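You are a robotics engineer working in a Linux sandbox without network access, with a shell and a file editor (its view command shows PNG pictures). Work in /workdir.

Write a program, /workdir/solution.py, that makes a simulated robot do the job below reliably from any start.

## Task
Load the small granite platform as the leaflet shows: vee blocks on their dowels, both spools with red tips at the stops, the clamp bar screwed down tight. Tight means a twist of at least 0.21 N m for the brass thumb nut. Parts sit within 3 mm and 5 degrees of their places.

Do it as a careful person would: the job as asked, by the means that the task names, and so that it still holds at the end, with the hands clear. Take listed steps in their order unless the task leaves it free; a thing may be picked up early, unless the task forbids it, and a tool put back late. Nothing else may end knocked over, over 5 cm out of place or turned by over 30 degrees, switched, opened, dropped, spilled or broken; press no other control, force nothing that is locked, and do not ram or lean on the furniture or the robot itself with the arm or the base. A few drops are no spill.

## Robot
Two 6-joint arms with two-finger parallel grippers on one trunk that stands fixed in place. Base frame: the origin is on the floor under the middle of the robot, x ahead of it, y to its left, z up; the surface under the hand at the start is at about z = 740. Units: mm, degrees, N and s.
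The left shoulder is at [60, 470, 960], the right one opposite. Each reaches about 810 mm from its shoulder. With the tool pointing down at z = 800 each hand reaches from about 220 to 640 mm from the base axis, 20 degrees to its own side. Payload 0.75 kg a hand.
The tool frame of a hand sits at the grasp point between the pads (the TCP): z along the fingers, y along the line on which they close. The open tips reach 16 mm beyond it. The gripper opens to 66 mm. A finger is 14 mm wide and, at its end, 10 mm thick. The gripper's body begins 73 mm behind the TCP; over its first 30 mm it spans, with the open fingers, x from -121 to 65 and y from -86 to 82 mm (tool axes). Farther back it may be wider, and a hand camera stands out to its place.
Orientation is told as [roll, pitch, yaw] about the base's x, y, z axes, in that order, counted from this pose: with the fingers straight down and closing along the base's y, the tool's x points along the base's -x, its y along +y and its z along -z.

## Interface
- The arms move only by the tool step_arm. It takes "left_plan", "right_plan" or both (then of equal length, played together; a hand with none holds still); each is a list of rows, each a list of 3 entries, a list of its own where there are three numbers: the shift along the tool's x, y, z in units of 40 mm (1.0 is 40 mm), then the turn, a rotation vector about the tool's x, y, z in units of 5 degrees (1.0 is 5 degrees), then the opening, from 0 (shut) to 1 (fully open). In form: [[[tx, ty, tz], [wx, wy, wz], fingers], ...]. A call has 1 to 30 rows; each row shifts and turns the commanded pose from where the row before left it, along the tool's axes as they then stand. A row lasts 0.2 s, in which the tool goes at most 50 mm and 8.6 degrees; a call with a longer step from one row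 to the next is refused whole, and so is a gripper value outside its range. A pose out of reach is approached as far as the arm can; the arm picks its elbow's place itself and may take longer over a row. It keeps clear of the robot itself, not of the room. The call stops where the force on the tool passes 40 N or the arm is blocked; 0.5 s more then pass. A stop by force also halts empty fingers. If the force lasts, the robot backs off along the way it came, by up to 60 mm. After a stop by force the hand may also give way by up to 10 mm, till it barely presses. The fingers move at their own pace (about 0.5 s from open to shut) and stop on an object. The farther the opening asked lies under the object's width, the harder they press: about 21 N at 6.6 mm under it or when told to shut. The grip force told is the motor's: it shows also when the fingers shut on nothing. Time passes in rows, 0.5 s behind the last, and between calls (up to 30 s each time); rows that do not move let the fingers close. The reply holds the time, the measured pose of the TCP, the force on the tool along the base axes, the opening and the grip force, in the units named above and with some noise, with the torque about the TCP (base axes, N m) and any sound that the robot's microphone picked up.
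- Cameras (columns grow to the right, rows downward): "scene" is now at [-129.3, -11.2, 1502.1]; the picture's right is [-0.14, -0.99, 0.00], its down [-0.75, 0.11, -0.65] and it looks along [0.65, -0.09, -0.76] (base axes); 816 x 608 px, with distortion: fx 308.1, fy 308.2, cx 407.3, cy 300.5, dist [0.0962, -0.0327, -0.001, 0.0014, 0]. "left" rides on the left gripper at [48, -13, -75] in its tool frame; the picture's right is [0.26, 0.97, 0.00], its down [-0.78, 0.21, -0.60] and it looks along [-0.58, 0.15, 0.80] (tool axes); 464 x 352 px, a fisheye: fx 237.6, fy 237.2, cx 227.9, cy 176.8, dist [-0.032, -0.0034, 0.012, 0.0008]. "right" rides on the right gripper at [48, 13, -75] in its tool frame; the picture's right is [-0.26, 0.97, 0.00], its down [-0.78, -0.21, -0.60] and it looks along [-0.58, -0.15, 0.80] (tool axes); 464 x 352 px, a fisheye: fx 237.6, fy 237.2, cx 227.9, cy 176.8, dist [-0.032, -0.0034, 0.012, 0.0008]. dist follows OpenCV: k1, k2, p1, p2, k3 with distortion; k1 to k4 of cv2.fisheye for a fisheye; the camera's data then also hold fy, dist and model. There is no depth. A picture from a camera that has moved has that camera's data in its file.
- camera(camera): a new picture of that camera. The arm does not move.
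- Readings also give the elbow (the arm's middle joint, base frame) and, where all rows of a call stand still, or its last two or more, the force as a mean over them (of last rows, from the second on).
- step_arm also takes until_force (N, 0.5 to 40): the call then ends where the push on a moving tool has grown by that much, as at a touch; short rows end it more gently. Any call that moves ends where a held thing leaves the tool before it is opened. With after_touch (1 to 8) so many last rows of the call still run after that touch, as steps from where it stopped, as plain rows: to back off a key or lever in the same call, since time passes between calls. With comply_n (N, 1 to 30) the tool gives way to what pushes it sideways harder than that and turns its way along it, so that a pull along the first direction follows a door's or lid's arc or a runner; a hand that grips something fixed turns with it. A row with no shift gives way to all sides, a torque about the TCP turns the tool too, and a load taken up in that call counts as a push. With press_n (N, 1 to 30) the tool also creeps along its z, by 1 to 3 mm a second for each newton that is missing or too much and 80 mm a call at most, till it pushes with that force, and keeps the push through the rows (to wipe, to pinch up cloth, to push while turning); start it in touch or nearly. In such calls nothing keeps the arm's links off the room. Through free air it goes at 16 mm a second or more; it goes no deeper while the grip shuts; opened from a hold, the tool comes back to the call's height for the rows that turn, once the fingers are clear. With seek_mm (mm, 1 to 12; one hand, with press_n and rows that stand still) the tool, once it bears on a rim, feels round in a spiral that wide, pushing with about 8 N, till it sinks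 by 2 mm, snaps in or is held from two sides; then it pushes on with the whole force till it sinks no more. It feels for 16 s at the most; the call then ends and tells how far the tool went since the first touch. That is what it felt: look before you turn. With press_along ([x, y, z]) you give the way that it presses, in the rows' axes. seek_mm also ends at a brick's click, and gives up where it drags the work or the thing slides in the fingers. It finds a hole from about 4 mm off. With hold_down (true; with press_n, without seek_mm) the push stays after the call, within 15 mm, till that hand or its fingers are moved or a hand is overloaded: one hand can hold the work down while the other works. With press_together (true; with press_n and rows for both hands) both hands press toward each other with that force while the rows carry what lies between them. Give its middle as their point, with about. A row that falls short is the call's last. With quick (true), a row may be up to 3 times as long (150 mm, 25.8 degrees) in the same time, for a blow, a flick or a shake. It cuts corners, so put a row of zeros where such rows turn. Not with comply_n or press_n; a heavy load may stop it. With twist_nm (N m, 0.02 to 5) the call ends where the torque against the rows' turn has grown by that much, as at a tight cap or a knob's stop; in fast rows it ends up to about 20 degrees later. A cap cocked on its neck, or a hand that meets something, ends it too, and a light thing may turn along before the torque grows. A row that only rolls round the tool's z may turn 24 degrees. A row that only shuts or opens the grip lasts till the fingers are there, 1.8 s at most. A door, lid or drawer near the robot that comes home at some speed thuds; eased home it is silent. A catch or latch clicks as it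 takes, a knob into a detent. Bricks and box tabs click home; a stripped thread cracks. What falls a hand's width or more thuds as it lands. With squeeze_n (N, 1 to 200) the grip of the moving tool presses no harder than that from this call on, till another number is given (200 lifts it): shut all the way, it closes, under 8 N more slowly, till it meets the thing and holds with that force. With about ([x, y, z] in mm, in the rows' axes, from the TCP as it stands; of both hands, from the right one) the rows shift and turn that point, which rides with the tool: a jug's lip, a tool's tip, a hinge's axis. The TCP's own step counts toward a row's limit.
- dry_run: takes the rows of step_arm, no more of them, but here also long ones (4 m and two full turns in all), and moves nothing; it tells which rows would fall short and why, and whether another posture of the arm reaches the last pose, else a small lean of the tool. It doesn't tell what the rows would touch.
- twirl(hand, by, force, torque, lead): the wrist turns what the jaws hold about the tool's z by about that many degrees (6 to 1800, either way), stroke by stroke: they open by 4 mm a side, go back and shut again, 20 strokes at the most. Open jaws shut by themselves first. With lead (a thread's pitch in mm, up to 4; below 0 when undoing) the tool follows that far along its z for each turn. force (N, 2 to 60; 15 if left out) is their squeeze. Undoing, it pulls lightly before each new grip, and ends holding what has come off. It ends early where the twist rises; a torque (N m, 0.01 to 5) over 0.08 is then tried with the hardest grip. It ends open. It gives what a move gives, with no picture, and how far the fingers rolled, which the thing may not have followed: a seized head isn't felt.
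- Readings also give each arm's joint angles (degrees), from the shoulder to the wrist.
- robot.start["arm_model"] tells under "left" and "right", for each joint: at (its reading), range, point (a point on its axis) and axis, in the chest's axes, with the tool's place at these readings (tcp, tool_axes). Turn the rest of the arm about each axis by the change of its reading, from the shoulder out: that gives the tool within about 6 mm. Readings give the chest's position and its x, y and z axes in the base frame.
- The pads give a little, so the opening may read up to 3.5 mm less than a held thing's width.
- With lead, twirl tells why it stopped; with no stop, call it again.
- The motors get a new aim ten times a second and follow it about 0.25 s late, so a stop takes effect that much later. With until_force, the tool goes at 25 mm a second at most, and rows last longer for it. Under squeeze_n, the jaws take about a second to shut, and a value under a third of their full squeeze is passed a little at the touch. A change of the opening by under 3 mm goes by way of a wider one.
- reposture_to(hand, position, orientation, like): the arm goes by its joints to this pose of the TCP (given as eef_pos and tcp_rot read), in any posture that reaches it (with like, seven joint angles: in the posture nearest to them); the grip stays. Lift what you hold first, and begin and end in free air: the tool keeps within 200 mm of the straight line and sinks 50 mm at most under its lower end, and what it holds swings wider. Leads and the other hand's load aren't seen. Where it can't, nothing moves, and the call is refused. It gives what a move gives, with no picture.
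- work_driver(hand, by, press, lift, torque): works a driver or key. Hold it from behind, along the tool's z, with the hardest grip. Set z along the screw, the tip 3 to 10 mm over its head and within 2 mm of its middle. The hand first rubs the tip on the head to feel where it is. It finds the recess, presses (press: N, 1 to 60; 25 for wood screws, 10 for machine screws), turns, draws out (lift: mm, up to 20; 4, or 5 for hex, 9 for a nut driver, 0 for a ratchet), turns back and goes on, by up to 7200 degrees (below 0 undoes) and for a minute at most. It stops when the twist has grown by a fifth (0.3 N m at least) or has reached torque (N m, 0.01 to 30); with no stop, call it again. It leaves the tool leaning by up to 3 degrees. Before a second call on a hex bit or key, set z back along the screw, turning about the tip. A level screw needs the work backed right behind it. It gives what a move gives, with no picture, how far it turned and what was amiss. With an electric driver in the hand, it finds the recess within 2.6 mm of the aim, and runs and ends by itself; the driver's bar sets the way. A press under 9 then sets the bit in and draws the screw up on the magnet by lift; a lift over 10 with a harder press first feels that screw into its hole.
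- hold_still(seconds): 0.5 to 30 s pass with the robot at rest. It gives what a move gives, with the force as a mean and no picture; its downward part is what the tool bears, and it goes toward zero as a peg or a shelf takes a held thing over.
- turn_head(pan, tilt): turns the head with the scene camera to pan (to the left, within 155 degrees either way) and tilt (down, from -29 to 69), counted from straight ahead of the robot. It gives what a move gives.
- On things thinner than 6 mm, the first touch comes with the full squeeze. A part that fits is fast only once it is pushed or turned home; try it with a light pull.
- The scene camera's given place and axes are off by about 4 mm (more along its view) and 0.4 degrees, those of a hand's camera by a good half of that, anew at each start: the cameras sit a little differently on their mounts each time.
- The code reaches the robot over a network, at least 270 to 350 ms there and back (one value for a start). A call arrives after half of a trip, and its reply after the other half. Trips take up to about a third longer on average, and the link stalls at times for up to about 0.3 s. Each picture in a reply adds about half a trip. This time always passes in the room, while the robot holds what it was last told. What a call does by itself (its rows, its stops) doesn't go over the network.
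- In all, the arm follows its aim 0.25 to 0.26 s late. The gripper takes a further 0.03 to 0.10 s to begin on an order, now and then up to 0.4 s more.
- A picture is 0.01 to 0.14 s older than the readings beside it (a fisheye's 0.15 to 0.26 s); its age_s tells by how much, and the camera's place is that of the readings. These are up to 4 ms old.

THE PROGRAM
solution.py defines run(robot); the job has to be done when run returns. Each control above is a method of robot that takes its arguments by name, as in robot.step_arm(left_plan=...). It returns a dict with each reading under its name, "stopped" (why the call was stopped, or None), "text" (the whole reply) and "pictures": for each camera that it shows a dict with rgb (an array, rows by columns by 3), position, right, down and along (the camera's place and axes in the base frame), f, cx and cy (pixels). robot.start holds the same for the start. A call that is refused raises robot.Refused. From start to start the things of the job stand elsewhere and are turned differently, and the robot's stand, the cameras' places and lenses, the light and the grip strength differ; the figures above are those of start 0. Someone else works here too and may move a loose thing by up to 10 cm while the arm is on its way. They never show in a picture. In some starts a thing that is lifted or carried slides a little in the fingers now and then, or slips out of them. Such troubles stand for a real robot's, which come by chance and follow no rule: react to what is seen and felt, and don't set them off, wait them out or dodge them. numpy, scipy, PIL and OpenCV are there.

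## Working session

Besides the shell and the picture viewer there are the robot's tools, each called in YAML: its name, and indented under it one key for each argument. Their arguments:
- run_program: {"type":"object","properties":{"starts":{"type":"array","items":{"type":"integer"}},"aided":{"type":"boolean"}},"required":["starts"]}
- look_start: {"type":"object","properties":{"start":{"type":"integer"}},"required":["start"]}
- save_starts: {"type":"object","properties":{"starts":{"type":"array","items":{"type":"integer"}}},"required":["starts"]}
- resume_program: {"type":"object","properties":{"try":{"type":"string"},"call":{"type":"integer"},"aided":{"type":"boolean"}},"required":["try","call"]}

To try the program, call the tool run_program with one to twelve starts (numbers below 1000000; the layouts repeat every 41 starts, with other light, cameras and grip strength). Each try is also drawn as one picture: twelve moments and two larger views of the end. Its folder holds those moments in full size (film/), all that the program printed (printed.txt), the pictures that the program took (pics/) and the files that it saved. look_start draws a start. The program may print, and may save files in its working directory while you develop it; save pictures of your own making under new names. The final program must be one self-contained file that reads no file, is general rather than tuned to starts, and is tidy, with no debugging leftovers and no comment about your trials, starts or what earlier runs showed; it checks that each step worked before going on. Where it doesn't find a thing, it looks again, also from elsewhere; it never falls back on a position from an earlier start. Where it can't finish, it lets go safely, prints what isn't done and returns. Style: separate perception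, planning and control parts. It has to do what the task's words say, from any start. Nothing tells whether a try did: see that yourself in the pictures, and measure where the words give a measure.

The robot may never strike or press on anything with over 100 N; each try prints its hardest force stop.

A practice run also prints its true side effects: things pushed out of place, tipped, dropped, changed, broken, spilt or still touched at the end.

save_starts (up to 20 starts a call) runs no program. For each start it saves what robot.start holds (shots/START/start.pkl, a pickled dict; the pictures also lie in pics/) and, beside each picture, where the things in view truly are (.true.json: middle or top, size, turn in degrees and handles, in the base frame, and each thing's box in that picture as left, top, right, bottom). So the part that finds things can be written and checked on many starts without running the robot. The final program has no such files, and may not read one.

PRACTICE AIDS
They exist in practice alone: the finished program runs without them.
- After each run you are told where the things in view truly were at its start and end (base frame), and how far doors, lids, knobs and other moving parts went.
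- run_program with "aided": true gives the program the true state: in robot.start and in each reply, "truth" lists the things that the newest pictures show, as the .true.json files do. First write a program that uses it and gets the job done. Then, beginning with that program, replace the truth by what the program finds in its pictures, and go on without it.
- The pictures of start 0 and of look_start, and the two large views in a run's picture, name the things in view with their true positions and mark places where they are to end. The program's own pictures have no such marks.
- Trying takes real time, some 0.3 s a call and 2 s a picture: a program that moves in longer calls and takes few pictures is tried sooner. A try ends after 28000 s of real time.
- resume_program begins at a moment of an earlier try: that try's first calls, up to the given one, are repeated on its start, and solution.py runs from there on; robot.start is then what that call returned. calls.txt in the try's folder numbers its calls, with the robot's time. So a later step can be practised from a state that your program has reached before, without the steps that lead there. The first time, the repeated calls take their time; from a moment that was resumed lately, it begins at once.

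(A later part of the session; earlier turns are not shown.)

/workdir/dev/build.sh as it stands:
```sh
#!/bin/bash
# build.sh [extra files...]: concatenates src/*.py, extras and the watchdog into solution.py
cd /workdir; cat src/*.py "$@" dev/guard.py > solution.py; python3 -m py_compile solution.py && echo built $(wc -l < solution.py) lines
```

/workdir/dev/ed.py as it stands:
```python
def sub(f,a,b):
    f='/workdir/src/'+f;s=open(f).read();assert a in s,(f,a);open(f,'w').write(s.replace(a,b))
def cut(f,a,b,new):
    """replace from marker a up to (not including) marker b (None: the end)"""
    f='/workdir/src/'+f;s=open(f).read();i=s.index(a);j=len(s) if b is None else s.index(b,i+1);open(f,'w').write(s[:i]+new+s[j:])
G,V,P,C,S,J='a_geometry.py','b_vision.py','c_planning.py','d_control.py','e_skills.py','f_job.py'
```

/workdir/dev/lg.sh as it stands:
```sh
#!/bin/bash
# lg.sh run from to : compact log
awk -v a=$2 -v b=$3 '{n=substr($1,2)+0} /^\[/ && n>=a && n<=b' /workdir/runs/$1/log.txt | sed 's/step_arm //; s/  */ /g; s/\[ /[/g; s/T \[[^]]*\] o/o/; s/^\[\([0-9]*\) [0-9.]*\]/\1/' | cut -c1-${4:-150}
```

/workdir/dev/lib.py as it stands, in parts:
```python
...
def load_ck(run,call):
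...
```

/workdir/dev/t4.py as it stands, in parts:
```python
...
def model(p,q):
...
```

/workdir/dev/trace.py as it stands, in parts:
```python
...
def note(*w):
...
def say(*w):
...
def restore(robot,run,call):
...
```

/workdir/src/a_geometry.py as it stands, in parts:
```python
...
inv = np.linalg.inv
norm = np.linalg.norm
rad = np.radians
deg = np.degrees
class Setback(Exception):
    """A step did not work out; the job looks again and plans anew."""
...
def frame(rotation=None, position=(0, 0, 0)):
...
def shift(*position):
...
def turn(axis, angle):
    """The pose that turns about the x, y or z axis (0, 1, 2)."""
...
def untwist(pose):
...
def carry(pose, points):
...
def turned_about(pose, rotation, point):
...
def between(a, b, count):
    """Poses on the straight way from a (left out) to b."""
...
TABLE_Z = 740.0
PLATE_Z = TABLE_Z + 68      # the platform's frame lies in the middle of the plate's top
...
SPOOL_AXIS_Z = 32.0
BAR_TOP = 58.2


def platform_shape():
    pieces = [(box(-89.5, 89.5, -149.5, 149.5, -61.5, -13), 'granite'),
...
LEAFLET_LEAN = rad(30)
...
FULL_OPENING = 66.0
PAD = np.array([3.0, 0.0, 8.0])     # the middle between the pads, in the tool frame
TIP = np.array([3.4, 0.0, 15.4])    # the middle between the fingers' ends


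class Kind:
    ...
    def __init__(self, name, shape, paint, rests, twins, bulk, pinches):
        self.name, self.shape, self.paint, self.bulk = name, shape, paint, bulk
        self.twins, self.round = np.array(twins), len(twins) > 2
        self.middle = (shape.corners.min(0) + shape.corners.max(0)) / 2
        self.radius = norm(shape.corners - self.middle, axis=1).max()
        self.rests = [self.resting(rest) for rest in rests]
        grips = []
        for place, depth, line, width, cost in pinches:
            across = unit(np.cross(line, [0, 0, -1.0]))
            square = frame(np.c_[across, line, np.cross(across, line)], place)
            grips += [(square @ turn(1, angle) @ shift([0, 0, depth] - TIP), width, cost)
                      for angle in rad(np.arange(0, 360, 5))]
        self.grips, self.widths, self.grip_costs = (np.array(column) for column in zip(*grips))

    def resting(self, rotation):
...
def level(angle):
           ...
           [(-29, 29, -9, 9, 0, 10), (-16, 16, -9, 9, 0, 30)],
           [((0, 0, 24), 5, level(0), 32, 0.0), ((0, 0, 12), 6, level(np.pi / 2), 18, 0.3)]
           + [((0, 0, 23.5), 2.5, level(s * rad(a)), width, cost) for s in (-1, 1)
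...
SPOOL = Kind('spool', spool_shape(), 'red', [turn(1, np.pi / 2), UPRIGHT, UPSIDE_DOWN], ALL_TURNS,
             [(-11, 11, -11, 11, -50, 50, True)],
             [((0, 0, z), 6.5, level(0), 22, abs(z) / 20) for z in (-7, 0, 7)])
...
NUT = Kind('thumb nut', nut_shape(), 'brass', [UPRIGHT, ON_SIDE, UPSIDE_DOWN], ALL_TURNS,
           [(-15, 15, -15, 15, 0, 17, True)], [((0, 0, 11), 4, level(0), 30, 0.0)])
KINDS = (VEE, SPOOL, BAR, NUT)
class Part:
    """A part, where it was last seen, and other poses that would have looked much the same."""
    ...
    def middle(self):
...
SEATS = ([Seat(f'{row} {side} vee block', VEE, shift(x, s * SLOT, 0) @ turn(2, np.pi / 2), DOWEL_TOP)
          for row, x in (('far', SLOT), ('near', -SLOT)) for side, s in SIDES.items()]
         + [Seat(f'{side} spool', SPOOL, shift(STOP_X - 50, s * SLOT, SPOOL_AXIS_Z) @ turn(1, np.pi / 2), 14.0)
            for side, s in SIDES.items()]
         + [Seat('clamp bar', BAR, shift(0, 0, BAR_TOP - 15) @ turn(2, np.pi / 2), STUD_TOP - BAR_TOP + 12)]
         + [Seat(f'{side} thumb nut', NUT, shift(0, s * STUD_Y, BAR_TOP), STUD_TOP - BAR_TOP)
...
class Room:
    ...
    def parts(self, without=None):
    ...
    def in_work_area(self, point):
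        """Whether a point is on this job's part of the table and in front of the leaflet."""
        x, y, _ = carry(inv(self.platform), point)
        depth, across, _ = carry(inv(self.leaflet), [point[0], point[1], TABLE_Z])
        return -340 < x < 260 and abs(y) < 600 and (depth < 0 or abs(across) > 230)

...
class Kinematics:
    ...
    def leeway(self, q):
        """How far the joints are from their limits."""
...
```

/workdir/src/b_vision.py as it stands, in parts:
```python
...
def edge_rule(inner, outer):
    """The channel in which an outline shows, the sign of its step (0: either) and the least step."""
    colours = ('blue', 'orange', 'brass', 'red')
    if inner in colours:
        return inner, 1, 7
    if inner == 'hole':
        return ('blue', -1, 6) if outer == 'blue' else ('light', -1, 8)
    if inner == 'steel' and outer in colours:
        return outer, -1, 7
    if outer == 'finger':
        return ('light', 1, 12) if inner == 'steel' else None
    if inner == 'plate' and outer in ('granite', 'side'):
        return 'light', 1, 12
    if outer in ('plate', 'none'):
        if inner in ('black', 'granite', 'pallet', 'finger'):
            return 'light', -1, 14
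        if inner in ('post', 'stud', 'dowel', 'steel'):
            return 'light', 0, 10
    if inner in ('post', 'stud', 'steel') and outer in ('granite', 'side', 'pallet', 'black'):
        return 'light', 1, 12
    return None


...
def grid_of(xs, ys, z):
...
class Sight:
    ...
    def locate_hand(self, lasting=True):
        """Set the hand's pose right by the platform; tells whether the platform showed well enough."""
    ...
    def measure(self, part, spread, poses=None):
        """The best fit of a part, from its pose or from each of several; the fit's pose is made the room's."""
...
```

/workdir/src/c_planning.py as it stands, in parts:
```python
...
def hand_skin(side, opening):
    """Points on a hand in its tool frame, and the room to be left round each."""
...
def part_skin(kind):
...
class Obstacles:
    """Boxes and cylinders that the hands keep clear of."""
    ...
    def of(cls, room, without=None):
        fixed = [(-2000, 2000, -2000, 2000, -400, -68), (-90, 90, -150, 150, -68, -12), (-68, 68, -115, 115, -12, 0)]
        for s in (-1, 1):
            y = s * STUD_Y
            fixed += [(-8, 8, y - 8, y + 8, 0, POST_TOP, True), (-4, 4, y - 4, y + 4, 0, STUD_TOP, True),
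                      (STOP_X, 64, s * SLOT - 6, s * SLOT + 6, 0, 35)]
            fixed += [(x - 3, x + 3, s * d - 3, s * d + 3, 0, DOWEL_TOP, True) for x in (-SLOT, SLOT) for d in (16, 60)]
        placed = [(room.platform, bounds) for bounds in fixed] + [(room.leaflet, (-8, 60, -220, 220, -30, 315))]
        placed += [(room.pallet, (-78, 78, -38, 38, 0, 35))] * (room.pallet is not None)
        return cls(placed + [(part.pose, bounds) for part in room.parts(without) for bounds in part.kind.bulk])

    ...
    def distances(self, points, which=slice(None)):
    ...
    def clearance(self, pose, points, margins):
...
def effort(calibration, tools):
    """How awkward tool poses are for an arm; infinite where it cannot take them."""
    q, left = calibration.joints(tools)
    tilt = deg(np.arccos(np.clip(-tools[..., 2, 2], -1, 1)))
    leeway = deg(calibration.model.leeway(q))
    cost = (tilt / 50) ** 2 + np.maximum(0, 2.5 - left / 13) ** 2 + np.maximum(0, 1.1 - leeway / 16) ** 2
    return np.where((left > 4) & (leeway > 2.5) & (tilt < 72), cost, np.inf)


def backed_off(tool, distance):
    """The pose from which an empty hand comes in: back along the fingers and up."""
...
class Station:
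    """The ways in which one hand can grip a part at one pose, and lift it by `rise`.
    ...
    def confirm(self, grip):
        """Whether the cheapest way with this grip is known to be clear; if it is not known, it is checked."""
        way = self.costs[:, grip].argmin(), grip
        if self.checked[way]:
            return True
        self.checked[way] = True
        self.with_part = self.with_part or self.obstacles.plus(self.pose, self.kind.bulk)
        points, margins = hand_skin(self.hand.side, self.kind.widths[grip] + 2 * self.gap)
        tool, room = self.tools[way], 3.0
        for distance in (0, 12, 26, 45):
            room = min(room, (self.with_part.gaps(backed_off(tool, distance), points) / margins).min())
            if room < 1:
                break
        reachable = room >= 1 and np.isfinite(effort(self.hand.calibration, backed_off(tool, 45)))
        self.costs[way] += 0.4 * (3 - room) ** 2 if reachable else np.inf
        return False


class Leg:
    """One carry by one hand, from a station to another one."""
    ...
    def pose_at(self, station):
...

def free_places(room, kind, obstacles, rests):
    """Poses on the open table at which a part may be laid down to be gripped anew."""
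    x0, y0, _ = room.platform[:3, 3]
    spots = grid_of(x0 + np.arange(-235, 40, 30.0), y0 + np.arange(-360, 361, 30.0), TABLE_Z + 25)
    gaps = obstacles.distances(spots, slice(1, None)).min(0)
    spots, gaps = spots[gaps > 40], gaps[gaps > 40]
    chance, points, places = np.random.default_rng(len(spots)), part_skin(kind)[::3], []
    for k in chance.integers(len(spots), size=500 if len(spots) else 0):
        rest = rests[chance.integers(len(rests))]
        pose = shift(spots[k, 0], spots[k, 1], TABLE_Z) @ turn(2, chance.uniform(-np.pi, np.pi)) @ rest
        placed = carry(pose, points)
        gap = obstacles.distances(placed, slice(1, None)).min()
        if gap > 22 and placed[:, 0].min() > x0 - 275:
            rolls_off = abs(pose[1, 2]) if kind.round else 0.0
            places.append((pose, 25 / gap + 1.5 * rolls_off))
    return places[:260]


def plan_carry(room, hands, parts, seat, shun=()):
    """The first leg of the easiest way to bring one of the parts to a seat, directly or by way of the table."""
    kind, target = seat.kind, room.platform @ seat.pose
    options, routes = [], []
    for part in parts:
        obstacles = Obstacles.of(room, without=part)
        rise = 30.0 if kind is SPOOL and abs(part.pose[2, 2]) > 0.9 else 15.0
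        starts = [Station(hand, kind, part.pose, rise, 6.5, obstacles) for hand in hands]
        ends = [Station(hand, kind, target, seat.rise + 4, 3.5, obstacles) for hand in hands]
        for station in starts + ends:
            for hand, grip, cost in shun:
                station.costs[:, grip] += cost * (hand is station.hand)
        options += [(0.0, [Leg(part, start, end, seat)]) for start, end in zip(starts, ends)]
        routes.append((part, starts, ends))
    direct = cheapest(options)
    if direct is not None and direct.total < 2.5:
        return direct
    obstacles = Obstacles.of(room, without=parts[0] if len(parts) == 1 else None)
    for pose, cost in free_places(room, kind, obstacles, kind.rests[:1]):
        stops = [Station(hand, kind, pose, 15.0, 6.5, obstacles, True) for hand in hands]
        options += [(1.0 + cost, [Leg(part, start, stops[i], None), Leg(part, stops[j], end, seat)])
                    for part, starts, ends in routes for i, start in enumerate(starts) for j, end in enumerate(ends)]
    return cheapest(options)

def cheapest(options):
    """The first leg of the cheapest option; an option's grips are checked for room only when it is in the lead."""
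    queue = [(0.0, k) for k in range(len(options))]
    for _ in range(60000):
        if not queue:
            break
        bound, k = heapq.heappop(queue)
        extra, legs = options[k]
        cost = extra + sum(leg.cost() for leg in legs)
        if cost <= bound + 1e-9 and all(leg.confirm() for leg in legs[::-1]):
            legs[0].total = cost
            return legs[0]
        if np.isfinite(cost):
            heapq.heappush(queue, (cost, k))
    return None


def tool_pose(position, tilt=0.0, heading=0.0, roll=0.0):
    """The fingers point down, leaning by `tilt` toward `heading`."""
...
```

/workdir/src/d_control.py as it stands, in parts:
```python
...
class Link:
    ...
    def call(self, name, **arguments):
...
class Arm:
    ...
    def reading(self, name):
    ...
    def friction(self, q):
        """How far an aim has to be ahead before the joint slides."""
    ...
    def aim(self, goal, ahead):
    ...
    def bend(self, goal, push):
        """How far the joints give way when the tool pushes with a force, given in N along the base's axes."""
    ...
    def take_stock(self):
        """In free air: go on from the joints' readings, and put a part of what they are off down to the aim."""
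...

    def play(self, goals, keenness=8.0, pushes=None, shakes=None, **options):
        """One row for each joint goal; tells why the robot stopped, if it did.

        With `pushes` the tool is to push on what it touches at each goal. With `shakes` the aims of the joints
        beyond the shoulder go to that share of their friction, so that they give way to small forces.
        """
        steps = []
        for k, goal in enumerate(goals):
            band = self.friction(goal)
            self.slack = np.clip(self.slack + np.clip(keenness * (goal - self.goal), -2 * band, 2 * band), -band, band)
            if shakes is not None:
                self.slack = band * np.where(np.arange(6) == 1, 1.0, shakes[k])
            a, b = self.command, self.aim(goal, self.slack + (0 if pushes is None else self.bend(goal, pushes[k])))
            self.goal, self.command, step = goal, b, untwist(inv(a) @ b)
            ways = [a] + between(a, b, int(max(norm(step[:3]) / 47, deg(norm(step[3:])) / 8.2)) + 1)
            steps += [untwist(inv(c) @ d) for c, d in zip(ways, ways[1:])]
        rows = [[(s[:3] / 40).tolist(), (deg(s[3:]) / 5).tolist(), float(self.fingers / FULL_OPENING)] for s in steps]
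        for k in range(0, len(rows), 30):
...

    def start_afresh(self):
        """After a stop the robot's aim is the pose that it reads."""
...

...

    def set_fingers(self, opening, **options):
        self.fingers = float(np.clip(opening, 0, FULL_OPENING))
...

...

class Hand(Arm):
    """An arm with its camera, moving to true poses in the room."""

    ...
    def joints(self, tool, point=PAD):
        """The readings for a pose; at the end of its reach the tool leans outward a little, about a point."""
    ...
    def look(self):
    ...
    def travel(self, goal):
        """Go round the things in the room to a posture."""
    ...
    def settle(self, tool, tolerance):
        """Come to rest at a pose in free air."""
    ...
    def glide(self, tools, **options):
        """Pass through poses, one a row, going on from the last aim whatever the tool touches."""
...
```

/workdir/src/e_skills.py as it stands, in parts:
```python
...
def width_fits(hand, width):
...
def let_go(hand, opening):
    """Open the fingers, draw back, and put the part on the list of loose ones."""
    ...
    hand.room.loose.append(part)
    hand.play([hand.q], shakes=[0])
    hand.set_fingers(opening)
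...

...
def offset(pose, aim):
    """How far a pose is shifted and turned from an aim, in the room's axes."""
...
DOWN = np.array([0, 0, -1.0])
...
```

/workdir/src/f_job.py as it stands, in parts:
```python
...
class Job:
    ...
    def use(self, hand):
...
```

```bash
cd /workdir; cat > /tmp/e.py <<'E'
exec(open('/workdir/dev/ed.py').read())
# ---------------- geometry
sub(G,"BAR_TOP = 58.2\n","BAR_TOP = 58.2\nPITCH = 1.25\nSTAND = (-600, 186, -700, 700, 0, 840)      # the robot's own table, in the base frame\n")
sub(G,"TIP = np.array([3.4, 0.0, 15.4])    # the middle between the fingers' ends\n","TIP = np.array([3.4, 0.0, 15.4])    # the middle between the fingers' ends\nEYE = np.array([48.0, 0.0, -75.0])  # about where the hand's camera is\n")
sub(G,"""        self.grips, self.widths, self.grip_costs = (np.array(column) for column in zip(*grips))
""","""        self.grips, self.widths, costs = (np.array(column) for column in zip(*grips))
        eyes = self.grips[:, :3, :3] @ EYE + self.grips[:, :3, 3]
        away = norm(eyes - np.clip(eyes, shape.corners.min(0), shape.corners.max(0)), axis=1)
        self.grip_costs = costs + (np.maximum(48 - away, 0) / 9) ** 2
""")
cut(G,"           [((0, 0, 24), 5, level(0), 32, 0.0)","SPOOL = ","""           [((0, 0, 24), 5, level(0), 32, 0.0), ((0, 0, 25), 2, level(0), 32, 0.6),
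            ((0, 0, 12), 6, level(np.pi / 2), 18, 0.3)]
           + [((s * 11, 0, 19), 4, level(np.pi / 2), 18, 1.0) for s in (-1, 1)]
           + [((0, 0, 23), 4, level(s * np.arctan2(9, 16)), 36.7, 1.6) for s in (-1, 1)])
""")
sub(G,"[((0, 0, 11), 4, level(0), 30, 0.0)])","[((0, 0, 11), 3, level(0), 30, 0.0)])")
sub(G,"-340 < x < 260","-300 < x < 260")
# ---------------- vision
sub(V,"""    if inner in colours:
        return inner, 1, 7
""","""    if (inner, outer) == ('brass', 'orange'):
        return 'red', -1, 7
    if inner in colours:
        return inner, 1, 7
""")
# ---------------- planning
sub(P,"""        placed = [(room.platform, bounds) for bounds in fixed] + [(room.leaflet, (-8, 60, -220, 220, -30, 315))]
""","""        placed = [(room.platform, bounds) for bounds in fixed]
        placed += [(room.leaflet, (-8, 60, -220, 220, -30, 315)), (np.eye(4), STAND)]
""")
sub(P,"""    return np.where((left > 4) & (leeway > 2.5) & (tilt < 72), cost, np.inf)""",
"""    cost += 0.5 * np.maximum(0, 4 - leeway) ** 2
    return np.where((left > 4) & (leeway > 0.3) & (tilt < 72), cost, np.inf)""")
sub(P,"""            if room < 1:
                break
        reachable = room >= 1 and np.isfinite(effort(self.hand.calibration, backed_off(tool, 45)))
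        self.costs[way] += 0.4 * (3 - room) ** 2 if reachable else np.inf""",
"""            if room < 0.6:
                break
        reachable = room >= 0.6 and np.isfinite(effort(self.hand.calibration, backed_off(tool, 45)))
        self.costs[way] += 0.4 * (3 - room) ** 2 + 15 * max(1 - room, 0) if reachable else np.inf""")
cut(P,"def free_places","def cheapest",'''def free_places(room, kind, obstacles, rests):
    """Poses on the open table at which a part may be laid down to be gripped anew, each with a cost."""
    x0, y0, _ = room.platform[:3, 3]
    spots = grid_of(x0 + np.arange(-205, 40, 24.0), y0 + np.arange(-336, 400, 24.0), TABLE_Z + 25)
    spots = spots[obstacles.distances(spots, slice(1, None)).min(0) > 40]
    chance, points, places = np.random.default_rng(len(spots)), part_skin(kind)[::3], []
    for k in chance.integers(len(spots), size=600 if len(spots) else 0):
        rest = rests[chance.integers(len(rests))]
        pose = shift(spots[k, 0], spots[k, 1], TABLE_Z) @ turn(2, chance.uniform(-np.pi, np.pi)) @ rest
        placed = carry(pose, points)
        gap = obstacles.distances(placed, slice(1, None)).min()
        edge = min(placed[:, 0].min() - (x0 - 270), placed[:, 1].min() - (y0 - 410))
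        if gap > 22 and edge > 25:
            rolls = kind.round and abs(pose[2, 2]) < 0.9
            places.append((pose, 25 / gap + (25 + 60 * rolls) / edge + 1.0 * rolls * abs(pose[1, 2])))
    return places[:260]


def rise_of(part):
    """How far a part has to be lifted to be free of what it lies in."""
    if part.middle[2] > PLATE_Z - 10:
        return 32.0
    return 30.0 if part.kind is SPOOL and abs(part.pose[2, 2]) > 0.9 else 15.0


def pick_stations(room, hands, part, shun):
    """Both hands' ways to grip a loose part; `shun` lists grips that failed, which are then thought less of."""
    obstacles = Obstacles.of(room, without=part)
    gap = 4.5 if part.middle[2] > PLATE_Z - 10 else 6.5
    stations = [Station(hand, part.kind, part.pose, rise_of(part), gap, obstacles) for hand in hands]
    for station in stations:
        for hand, kind, tool in shun:
            if hand is station.hand and kind is part.kind:
                alike = np.einsum('...ij,ij', station.tools[..., :3, :3], tool[:3, :3]) > 2.9
                station.costs += 1.5 * (alike & (norm(station.tools[..., :3, 3] - tool[:3, 3], axis=-1) < 40))
    return stations


def table_stations(room, hands, parts, rests):
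    """For each free place on the table, its cost and both hands' ways to grip a part there."""
    kind, obstacles = parts[0].kind, Obstacles.of(room, without=parts[0] if len(parts) == 1 else None)
    return [(cost, [Station(hand, kind, pose, 15.0, 6.5, obstacles, True) for hand in hands])
            for pose, cost in free_places(room, kind, obstacles, rests)]


def plan_carry(room, hands, parts, seat, shun=()):
    """The first leg of the easiest way to bring one of the parts to a seat, directly or by way of the table."""
    kind, target = seat.kind, room.platform @ seat.pose
    routes = [(part, pick_stations(room, hands, part, shun),
               [Station(hand, kind, target, seat.rise + 4, 3.5, Obstacles.of(room, without=part)) for hand in hands])
              for part in parts]
    options = [(0.0, [Leg(part, start, end, seat)]) for part, starts, ends in routes for start, end in zip(starts, ends)]
    direct = cheapest(options)
    if direct is not None and direct.total < 2.5:
        return direct
    for cost, stops in table_stations(room, hands, parts, kind.rests[:1]):
        options += [(0.7 + cost, [Leg(part, start, stops[i], None), Leg(part, stops[j], end, seat)])
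                    for part, starts, ends in routes for i, start in enumerate(starts) for j, end in enumerate(ends)]
    return cheapest(options) or plan_clearing(room, hands, parts[0], shun)


def plan_clearing(room, hands, part, shun=()):
    """A leg that brings a part to the open table, lying as usefully as it can."""
    starts = pick_stations(room, hands, part, shun)
    for rest in part.kind.rests[:1 if part.kind is SPOOL else 2]:
        leg = cheapest([(cost, [Leg(part, start, stop, None)])
                        for cost, stops in table_stations(room, hands, [part], [rest]) for start, stop in zip(starts, stops)])
        if leg is not None:
            return leg
    raise Setback(f'no grip on the {part.kind.name} was found')


def plan_lay_down(hand):
    """A pose on the open table for the held part, however it sits in the fingers."""
    kind, obstacles = hand.part.kind, Obstacles.of(hand.room)
    points, margins = hand_skin(hand.side, hand.opening + 12)
    hanging = tool_pose([0, 0, 0]) @ hand.held
    hanging[2, 3] -= min(carry(hanging, kind.shape.corners)[:, 2].min(), -TIP[2] - 4)
    for rest in kind.rests[:1 if kind is SPOOL else 2] + [hanging]:
        places = free_places(hand.room, kind, obstacles, [rest])
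        poses = [(pose @ twin, cost) for pose, cost in places for twin in (kind.twins[:1] if rest is hanging else kind.twins)]
        tools = np.array([pose for pose, _ in poses]).reshape(-1, 4, 4) @ inv(hand.held)
        costs = (effort(hand.calibration, tools) + [cost for _, cost in poses]
                 + norm(tools[:, :3, 3] - hand.tool[:3, 3], axis=1) / 300)
        for k in np.argsort(costs)[:150]:
            if costs[k] < 8 and min(obstacles.clearance(backed_off(tools[k], d), points, margins) for d in (0, 20, 45)) > 0:
                return poses[k][0]
    raise Setback(f'there is no place to lay the {kind.name} down')


STROKE_STEP = rad(6)
NUT_OPENING = 40.0


def plan_strokes(room, hands, nut):
    """The hand that can sweep widest round a nut on its stud, and its poses, clockwise, in the nut's frame."""
    obstacles, seat = Obstacles.of(room, without=nut), shift(nut.pose[0, 3], nut.pose[1, 3], PLATE_Z + BAR_TOP)
    headings = np.array([turn(2, -angle) for angle in np.arange(0, 2 * np.pi - 1e-6, STROKE_STEP)])
    best = (0.0, None, None)
    for hand in hands:
        points, margins = hand_skin(hand.side, NUT_OPENING)
        for tilt in range(-55, 56, 5):
            sweep = headings @ NUT.grips[tilt // 5]
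            q, left = hand.calibration.joints(seat @ sweep)
            free = (left > 20) & (hand.model.leeway(q) > rad(4))
            free[free] = [obstacles.clearance(tool, points, margins) > 0.5 for tool in seat @ sweep[free]]
            smooth = free & np.roll(free, -1) & (np.abs(np.roll(q, -1, 0) - q).max(1) < 3.5 * STROKE_STEP)
            for first in np.nonzero(smooth)[0]:
                count = np.r_[np.roll(smooth, -first)[:30], False].argmin()
                merit = count * (1 - (tilt / 75) ** 2) + 0.01 * np.roll(left, -first)[:count + 1].min()
                if count >= 4 and merit > best[0]:
                    best = merit, hand, np.roll(sweep, -first, 0)[:count + 1]
    if best[1] is None:
        raise Setback('no hand has room to turn the nut')
    return best[1:]


''')
# ---------------- control
cut(C,"    def play(self","    def start_afresh",'''    def rows_to(self, goal, keenness=8.0, push=None, stride=1.0):
        """The rows that take the joints to a goal, where the tool is to `push` on what it touches."""
        band = self.friction(goal)
        self.slack = np.clip(self.slack + np.clip(keenness * (goal - self.goal), -2 * band, 2 * band), -band, band)
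        a, b = self.command, self.aim(goal, self.slack + (0 if push is None else self.bend(goal, push)))
        self.goal, self.command, step = goal, b, untwist(inv(a) @ b)
        ways = [a] + between(a, b, int(max(norm(step[:3]) / 47, deg(norm(step[3:])) / 8.2) / stride) + 1)
        steps = [untwist(inv(c) @ d) for c, d in zip(ways, ways[1:])]
        return [[(s[:3] / 40).tolist(), (deg(s[3:]) / 5).tolist(), self.fingers / FULL_OPENING] for s in steps]

    def finger_rows(self, *openings):
        self.fingers = float(np.clip(openings[-1], 0, FULL_OPENING))
        return [[[0, 0, 0], [0, 0, 0], float(np.clip(opening / FULL_OPENING, 0, 1))] for opening in openings]

    def send(self, rows, **options):
        """Play rows; tells why the robot stopped, if it did."""
        for k in range(0, len(rows), 30):
            stopped = self.link.call('step_arm', **{self.side + '_plan': rows[k:k + 30]}, **options)['stopped']
            if stopped:
                self.start_afresh()
                return stopped
        return None

    def play(self, goals, keenness=8.0, pushes=None, **options):
        pushes = pushes or [None] * len(goals)
        return self.send([row for goal, push in zip(goals, pushes) for row in self.rows_to(goal, keenness, push)], **options)

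    def relax(self):
        """Aim at the place where the joints are, so that the tool stops pushing on what it touches."""
        self.goal, self.slack = self.q, self.friction(self.q) * [0, 1, 0, 0, 0, 0]
        self.play([self.goal])

''')
cut(C,"    def set_fingers","class Hand",'''    def set_fingers(self, opening):
        self.send(self.finger_rows(opening))

    def close_on(self, width):
        """Shut the fingers, slowly where they meet a thing of about this width."""
        self.send(self.finger_rows(width + 2, width - 3, 0))


''')
sub(S,"hand.play([hand.q], shakes=[0])","hand.relax()")
E
python3 /tmp/e.py; cat > /tmp/tail.py <<'E'


def nut_height(hand, nut, seat):
    """How far a nut on its stud is above the bar, by sight."""
    sight = hand.look()
    sight.locate_hand(False)
    height = nut.pose[2, 3] - seat[2, 3]
    fit = sight.measure(nut, [0.7, 0.7, 2.5, 0.3, 0.3, 0.3], [shift(0, 0, height + dz) @ seat for dz in (0, -3, 3)])
    off = offset(fit.pose, seat)
    note('  nut', round(fit.share, 2), fit.count, off[:3], 'expected', round(height, 1))
    if fit.share < 0.4 or norm(off[:2]) > 3:
        raise Setback('the nut is not on its stud')
    nut.pose = shift(0, 0, off[2]) @ seat
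    return off[2]


def stroke(hand, tools, skip, push):
    """Grip the nut, sweep, let go and sweep back; tells whether the nut held the hand up on the way."""
    goals = [hand.joints(tool) for tool in tools]
    order = list(range(skip, len(goals) - 1, skip)) + [len(goals) - 1]
    rows = hand.finger_rows(0) + [row for k in order for row in hand.rows_to(goals[k], push=DOWN * push, stride=2.5)]
    rows += hand.finger_rows(NUT_OPENING)
    rows += [row for k in list(range(len(goals) - 4, 0, -3)) + [0] for row in hand.rows_to(goals[k], stride=2.8)]
    stopped = hand.send(rows, quick=True, twist_nm=0.2)
    if stopped and hand.opening < NUT_OPENING - 6:
        hand.fingers = 0.0
    return stopped


def nut_torque(hand):
    """The twist with which a nut resists being turned clockwise."""
    torque, axis = hand.reading('ft_torque'), hand.tool[:3, 2]
    note('  torque', round(torque[2], 2), round(torque @ axis / axis[2], 2), hand.opening, hand.reading('ft_force'))
    return torque[2]


def wring(hand, seat):
    """Turn the gripped nut on in small steps; gives the greatest twist that was felt."""
    start, most = hand.tool, 0.0
    for angle in rad(np.arange(0, 22, 2)):
        hand.glide([turned_about(start, turn(2, -angle), seat[:3, 3])], keenness=25)
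        most = max(most, nut_torque(hand))
        note('     at', deg(offset(hand.tool, start)[5]).round(1), offset(hand.tool, start)[:3])
        if most > 0.4 or hand.opening < 26:
            break
    return most


def screw_down(hand, nut, sweep):
    """Turn a nut down its stud, stroke by stroke, until it is tight."""
    seat = shift(nut.pose[0, 3], nut.pose[1, 3], PLATE_Z + BAR_TOP)
    feed = PITCH * STROKE_STEP / (2 * np.pi) * np.arange(len(sweep))
    hand.travel(hand.joints(backed_off(nut.pose @ sweep[0], 45)))
    hand.set_fingers(NUT_OPENING)
    hand.look().locate_hand()
    hand.settle(backed_off(nut.pose @ sweep[0], 18), 2.5)
    for count in range(int(18 / feed[-1])):
        if count % 3 == 0:
            nut_height(hand, nut, seat)
        height = max(nut.pose[2, 3] - seat[2, 3], 0)
        tools = [shift(0, 0, max(height - down, 0)) @ seat @ grip for down, grip in zip(feed, sweep)]
        hand.settle(tools[0], 2.2)
        hand.take_stock()
        stopped = stroke(hand, tools, 1 if height < 1.5 else 2, 2.0 * (count < 2))
        nut.pose = shift(0, 0, max(height - feed[-1], 0)) @ seat
        if stopped:
            note('stroke', count, stopped, round(height, 1))
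            twist_felt = wring(hand, seat) if width_fits(hand, 30) else 0.0
            hand.relax()
            hand.set_fingers(NUT_OPENING)
            here = int(np.argmax([np.trace(tool[:3, :3].T @ hand.tool[:3, :3]) for tool in tools]))
            if twist_felt > 0.33 and nut_height(hand, nut, seat) < 2:
                hand.glide([backed_off(tools[here], d) for d in (5, 10, 18, 30, 45)])
                return
            hand.glide(tools[here::-1])
    raise Setback('the nut does not get tight')
E
cat /tmp/tail.py >> src/e_skills.py; cat > dev/x8.py <<'E'

LIMIT=900
def run(robot):
    job,leg=restore(robot,RUN,CALL);hand=leg.hand;seat=leg.seat;pose=leg.pose_at(leg.end)
    nut=let_go(hand,40);nut.pose=shift(pose[0,3],pose[1,3],pose[2,3]+8.3)
    hand,sweep=plan_strokes(job.room,job.hands,nut);say(hand.side,len(sweep),sweep[0][:3,2],sweep[-1][:3,2])
    job.use(hand);screw_down(hand,nut,sweep)
E
echo "RUN,CALL='016_start9',111" > dev/p.py; dev/build.sh dev/trace.py dev/p.py dev/x8.py
cat > dev/t18.py <<'E'
exec(open('/workdir/dev/lib.py').read())
job=load_ck('016_start8',19)
for h in job.hands: h.calibration.errors[:]=0;h.calibration.local=np.eye(4)
room=job.room;room.loose=[];room.pallet=None
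for px,py in ((495,-40),(495,10),(545,-40),(545,10),(545,110),(595,-40),(595,53),(595,10),(595,110)):
    room.platform=shift(px,py,808);room.leaflet=shift(px+130,py,740)@turn(1,LEAFLET_LEAN)
    room.seated={s:Part(s.kind,room.platform@s.pose) for s in SEATS}
    for s in SEATS[7:]:
        t=time.time();h,sw=plan_strokes(room,job.hands,room.seated[s]);print(px,py,s.name,h.side,(len(sw)-1)*6,round(deg(np.arccos(-sw[0][2,2]))),(inv(NUT.grips[0])@sw[0])[2,0].round(2),round(time.time()-t,1))
E
python3 dev/t18.py
```

```text
built 1880 lines
495 -40 left thumb nut left 126 25 0.42 0.9
495 -40 right thumb nut right 180 0 0.0 1.4
495 10 left thumb nut left 168 5 0.09 1.2
495 10 right thumb nut right 156 25 0.42 1.0
545 -40 left thumb nut left 108 40 0.64 0.6
545 -40 right thumb nut right 144 25 0.42 0.8
545 10 left thumb nut left 120 25 0.42 0.6
545 10 right thumb nut right 114 30 0.5 0.6
545 110 left thumb nut left 180 0 0.0 1.3
545 110 right thumb nut left 90 40 0.64 0.6
595 -40 left thumb nut left 78 45 0.71 0.3
595 -40 right thumb nut right 102 30 0.5 0.5
595 53 left thumb nut left 108 30 0.5 0.5
595 53 right thumb nut right 66 45 0.71 0.3
595 10 left thumb nut left 90 35 0.57 0.4
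595 10 right thumb nut right 96 45 0.71 0.3
595 110 left thumb nut left 138 25 0.42 0.7
595 110 right thumb nut left 66 45 0.71 0.3
```

resume_program:
  try: "016_start9"
  call: 111

```text
start 9: the program crashed; ended at 228 s after 8 calls; force stops 0; side effects: none; picture: runs/019_start9/film.png
truly, at the start (base frame, mm): blue vee block middle [493.0, 352.0, 755.0], turned 73.0 degrees; blue vee block middle [398.0, 241.0, 755.0], turned 46.0 degrees; blue vee block middle [444.0, 477.0, 755.0], turned 137.0 degrees; blue vee block middle [614.0, 312.0, 755.0], turned 86.0 degrees; red-tipped spool middle [398.0, 151.0, 803.0], turned -76.0 degrees; red-tipped spool middle [415.0, 83.0, 803.0], turned -76.0 degrees; orange clamp bar middle [465.0, -287.0, 747.0], turned -102.0 degrees; brass thumb nut middle [435.0, -38.0, 748.0], turned 43.0 degrees; brass thumb nut middle [618.0, -330.0, 748.0], turned 118.0 degrees; twin spool pallet middle [406.0, 117.0, 757.0], turned -76.0 degrees
truly, at the end (base frame, mm): blue vee block middle [493.0, 352.0, 755.0], turned 73.0 degrees; blue vee block middle [398.0, 241.0, 755.0], turned 46.0 degrees; blue vee block middle [444.0, 477.0, 755.0], turned 137.0 degrees; blue vee block middle [614.0, 312.0, 755.0], turned 86.0 degrees; red-tipped spool middle [398.0, 151.0, 803.0], turned -76.0 degrees; red-tipped spool middle [415.0, 83.0, 803.0], turned -76.0 degrees; orange clamp bar middle [595.0, 60.0, 859.0], turned -90.0 degrees; brass thumb nut middle [404.0, -214.0, 748.0], turned 40.0 degrees; brass thumb nut middle [618.0, -330.0, 748.0], turned 118.0 degrees; twin spool pallet middle [406.0, 117.0, 757.0], turned -76.0 degrees; leaflet middle [850.0, 99.0, 873.0], turned -72.0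 degrees
[114 221.4] right 12 [ 0.2  0.7 -0.7] [ 0.7  0.1 -0.7]
real 13 cpu 2
Traceback (most recent call last):
  File "solution.py", line 1877, in run
    _plain_run(robot)
    ~~~~~~~~~~^^^^^^^
  File "solution.py", line 1859, in run
    job.use(hand);screw_down(hand,nut,sweep)
                  ~~~~~~~~~~^^^^^^^^^^^^^^^^
  File "solution.py", line 1722, in screw_down
    nut_height(hand, nut, seat)
    ~~~~~~~~~~^^^^^^^^^^^^^^^^^
  File "solution.py", line 1675, in nut_height
    raise Setback('the nut is not on its stud')
<run_path>.Setback: the nut is not on its stud
```

```bash
cd /workdir; dev/lg.sh 019_start9 100 130; dev/lg.sh 016_start9 81 111 | grep -v stock; python3 dev/mont.py 3 1.2 1 runs/016_start9/c0108_right.jpg runs/016_start9/c0111_right.jpg runs/019_start9/c*.jpg
```

```text
112 . right 1 [589. -38.9 913.1] F [0.8 1.4 2.6] o 28.0 23.3 
113 . right 1 [589.3 -39.1 912.8] F [-1.8 -0.4 0.5] o 40.1 0.0 
114 . right 6 [577.5 -50.8 958.3] F [12.6 9.7 0.6] o 40.1 0.0 
114 right 12 [0.2 0.7 -0.7] [0.7 0.1 -0.7]
114 stock [-2.9 0.3 -2.6] [-0. -0.4 -0.2] [0. -0.2 -0.3 0.1 0.1 -0.2]
115 . right 9 [587.9 -59. 941.6] F [-11.3 -5.6 0.2] o 40.1 0.1 
116 . right 1 [588.1 -58.9 941.7] F [-9.7 -4.7 -0.4] o 40.1 0.0 
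117 stock [1.2 -0.9 -0.5] [0.5 -0. 0. ] [-0. -0.4 0.8 -0.1 -0.7 -0.2]
118 . right 4 [590.8 -45.7 916.5] F [-12.7 -7.6 -0.7] o 40.1 0.1 
119 nut 0.09 12 [0.1 0.1 8.7] expected 8.3
81 placed clamp bar left 0.9 138 [0.4 0.3 0. ] [0.1 -1.5 0.6]
81 CHECKPOINT clamp bar
82 . left 15 [290. 427.4 1010.9] F [4.3 -1.8 0.7] o 29.6 0.2 
83 . right 17 [418.9 -38.2 858. ] F [-9.4 -10.8 0.3] o 66.2 0.0 
84 inspect 0.8 66 [-0.3 2.3 -0. ] [-0. 0. 1. 738.3]
84 leg right thumb nut right 0 320 True 1.3
85 . right 22 [413.5 -39.4 801.1] F [5.3 8.9 -4.6] o 66.2 0.1 
86 . right 1 [413.5 -39.3 801.3] F [5.2 8.6 -3.6] o 42.9 0.0 
87 pick thumb nut 20 share 1.0 115 [0.1 -1.5 0.8] [-0.2 0.8 -1.5] [0.4 0.1 0.3]
88 . right 4 [425.8 -43. 777.9] F [-4.3 -8. 1.7] o 42.9 0.1 
89 pick thumb nut 0 share 1.0 132 [-0.7 0.3 0.6] [-0. 0.2 -0.4] [0.3 0.1 0.2]
90 . right 3 [433.9 -41.9 760.6] F [-3.3 -4. 2.8] o 42.9 0.1 
91 . right 1 [432.1 -43. 762.8] F [6. 7.8 -3.8] o 42.9 0.0 
92 . right 3 [431.6 -44.1 763.9] F [3.6 6.1 0.3] o 28.2 25.3 
92 gripped 28.2 of 30 25.3
93 . right 3 [431.4 -44.7 778.1] F [5.3 7.3 -5.6] o 28.2 24.3 
94 held 28.2 moved [-0.2 -0.2 0.4] [0. -0.5 0.8] F [5.3 7.3 -5.6]
95 . right 8 [429.3 -40.6 971.6] F [-0.7 -1.5 -5.3] o 27.8 23.8 
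96 . right 11 [592.7 -36.1 976.8] F [-15. -10.6 -2.8] o 27.8 23.0 
97 . right 3 [592.9 -34.1 922.5] F [4.7 1.8 2.3] o 27.8 23.1 
98 held 27.8 SLID moved [4.2 0.1 6.3] [1.1 -0.6 1.6] F [4.7 1.8 2.3]
98 CHECKPOINT nut over
99 . right 2 [592.4 -37.1 917. ] F [11.2 9.6 -1.3] o 27.8 23.4 
100 held 27.8 moved [0.1 0.1 -0.3] [0.1 -0.2 -0.1] F [11.2 9.6 -1.3]
100 line up [-0. -1.2 -1.3] [-0. -0.1 0.2]
101 . right 1 [590.5 -37.4 919.8] F [14.8 10.6 -0.8] o 27.8 23.5 
102 held 27.8 moved [-0. 0. 0.1] [-0. -0.1 -0.2] F [14.8 10.6 -0.8]
102 line up [-2.4 -1. 1.5] [-0. -0. 0.4]
103 . right 1 [591.3 -35.8 920. ] F [3. 1.8 1.7] o 27.8 23.3 
104 held 27.8 moved [0.1 0. -0.2] [0. 0.1 -0.1] F [3. 1.8 1.7]
104 line up [-1.3 0.3 1.9] [0.4 -0.4 0.1]
105 . right 1 [590.2 -36.4 916.6] F [-6.8 -5.7 -1.6] o 27.8 23.2 
106 held 27.8 moved [-0.1 -0.1 0.2] [-0. -0.2 0.3] F [-6.8 -5.7 -1.6]
106 line up [-2.3 -0.6 -1.6] [0.3 0.2 -0.5]
107 . right 1 [590.3 -37.4 915.7] F [-7.9 -5. -1. ] o 27.8 23.7 
108 held 27.8 moved [-0. 0. 0.] [-0. 0. -0.1] F [-7.9 -5. -1. ]
108 line up [-2.2 -1.5 -2.6] [-0.1 -0.1 0.2]
108 tool [0.4 0.5 -0.8]
109 . right 3 [591.6 -36.2 913.1] F [5.2 4.5 3.9] o 27.8 23.6 
110 . right 16 [590.9 -37.7 908. ] F [-0.7 -0.2 -2.8] o 28.1 23.5 
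111 held 28.1 moved [-0.3 -0.1 0. ] [0. -7.4 0.4] F [-0.7 -0.2 -2.8]
111 seen [0.4 0.5 9.1] [5.3 -4.3 -0.3] [-0.7 -0.2 -2.8]
111 [0.4 0.5 9.1] [5.3 -4.3 -0.3]
111 CHECKPOINT nut on
```

View /workdir/pics/m.png

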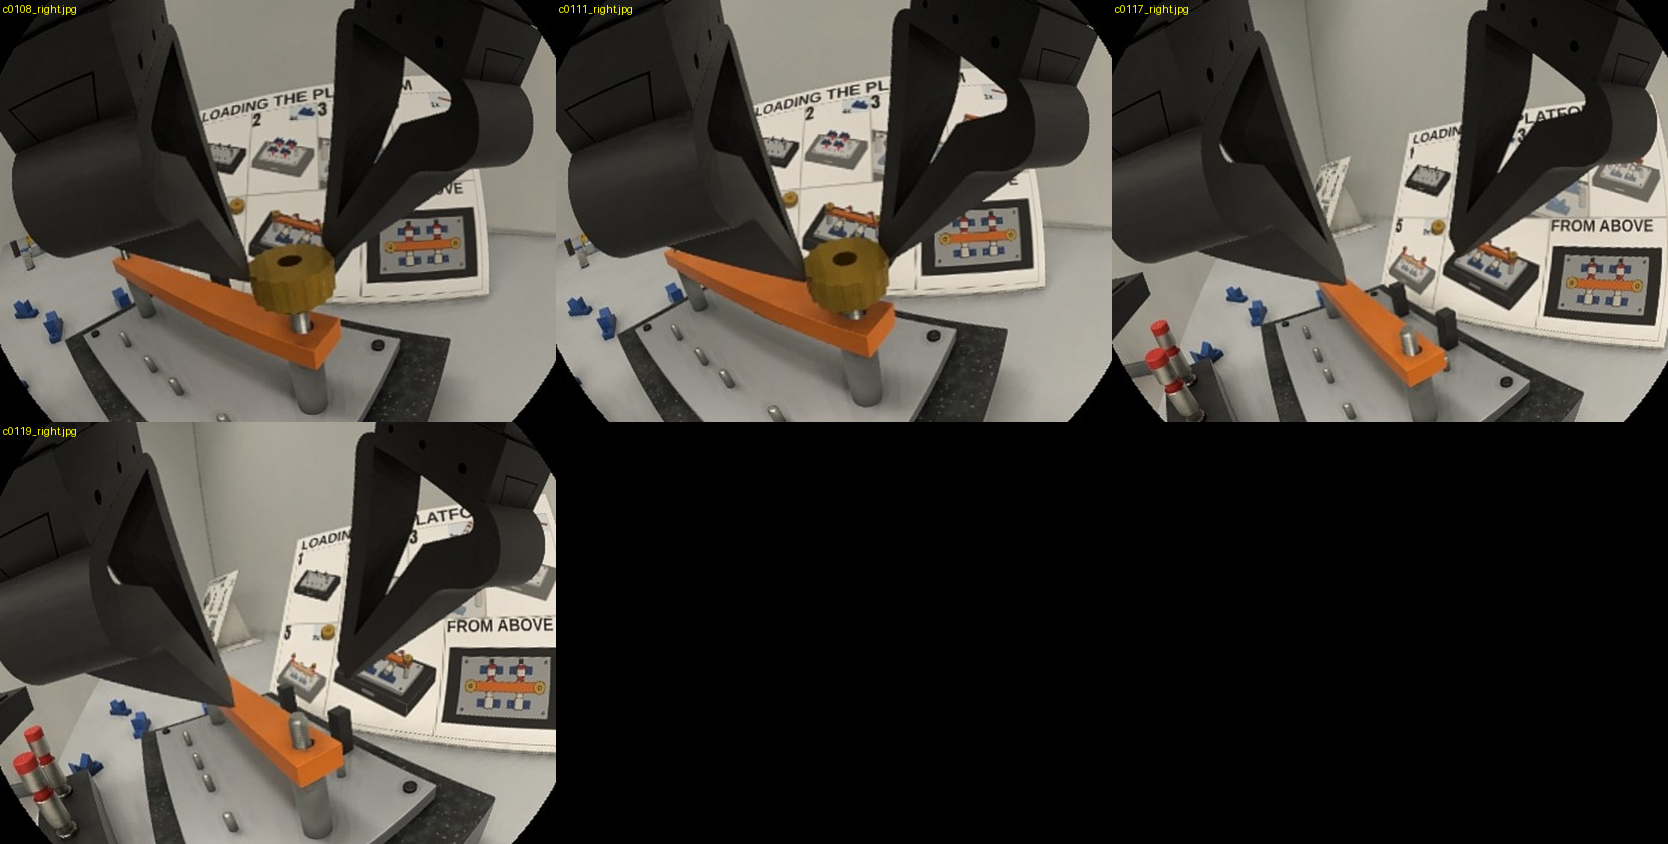

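```bash
cd /workdir; cat > dev/x9.py <<'E'

LIMIT=300
def run(robot):
    job,leg=restore(robot,'016_start9',111);hand=leg.hand;seat=leg.seat;pose=leg.pose_at(leg.end);tool=hand.tool
    def tr():
        hand.look();say([(t['centre'],t['yaw'],t['tilt']) for t in job.link.readings['truth'] if 'nut' in t['name']])
    tr();hand.relax();tr();hand.set_fingers(40);tr();job.link.call('hold_still',seconds=2);tr()
    hand.glide([backed_off(tool,d) for d in (2,5,10)]);tr();hand.glide([backed_off(tool,d) for d in (18,30,45)]);tr()
E
dev/build.sh dev/trace.py dev/x9.py
```

```text
built 1880 lines
```

resume_program:
  try: "016_start9"
  call: 111
  aided: true

```text
start 9: the program ran to its end; ended at 229 s after 11 calls; force stops 0; side effects: pf nut0 on the floor; picture: runs/020_start9/film.png
truly, at the start (base frame, mm): blue vee block middle [493.0, 352.0, 755.0], turned 73.0 degrees; blue vee block middle [398.0, 241.0, 755.0], turned 46.0 degrees; blue vee block middle [444.0, 477.0, 755.0], turned 137.0 degrees; blue vee block middle [614.0, 312.0, 755.0], turned 86.0 degrees; red-tipped spool middle [398.0, 151.0, 803.0], turned -76.0 degrees; red-tipped spool middle [415.0, 83.0, 803.0], turned -76.0 degrees; orange clamp bar middle [465.0, -287.0, 747.0], turned -102.0 degrees; brass thumb nut middle [435.0, -38.0, 748.0], turned 43.0 degrees; brass thumb nut middle [618.0, -330.0, 748.0], turned 118.0 degrees; twin spool pallet middle [406.0, 117.0, 757.0], turned -76.0 degrees
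truly, at the end (base frame, mm): blue vee block middle [493.0, 352.0, 755.0], turned 73.0 degrees; blue vee block middle [398.0, 241.0, 755.0], turned 46.0 degrees; blue vee block middle [444.0, 477.0, 755.0], turned 137.0 degrees; blue vee block middle [614.0, 312.0, 755.0], turned 86.0 degrees; red-tipped spool middle [398.0, 151.0, 803.0], turned -76.0 degrees; red-tipped spool middle [415.0, 83.0, 803.0], turned -76.0 degrees; orange clamp bar middle [595.0, 60.0, 859.0], turned -90.0 degrees; brass thumb nut middle [175.0, -329.0, 8.0], turned 165.0 degrees; brass thumb nut middle [618.0, -330.0, 748.0], turned 118.0 degrees; twin spool pallet middle [406.0, 117.0, 757.0], turned -76.0 degrees; leaflet middle [850.0, 99.0, 873.0], turned -72.0 degrees
[112 216.7] [([591.0, -31.0, 889.0], 92.0, 5), ([618.0, -330.0, 748.0], 118.0, 0)]
[114 218.6] [([592.0, -31.0, 889.0], 92.0, 5), ([618.0, -330.0, 748.0], 118.0, 0)]
[116 221.2] [([130.0, -303.0, 336.0], -132.0, 163), ([618.0, -330.0, 748.0], 118.0, 0)]
[118 224.5] [([175.0, -329.0, 8.0], 165.0, 180), ([618.0, -330.0, 748.0], 118.0, 0)]
[120 226.5] [([175.0, -329.0, 8.0], 165.0, 180), ([618.0, -330.0, 748.0], 118.0, 0)]
[122 228.4] [([175.0, -329.0, 8.0], 165.0, 180), ([618.0, -330.0, 748.0], 118.0, 0)]
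real 20 cpu 1
```

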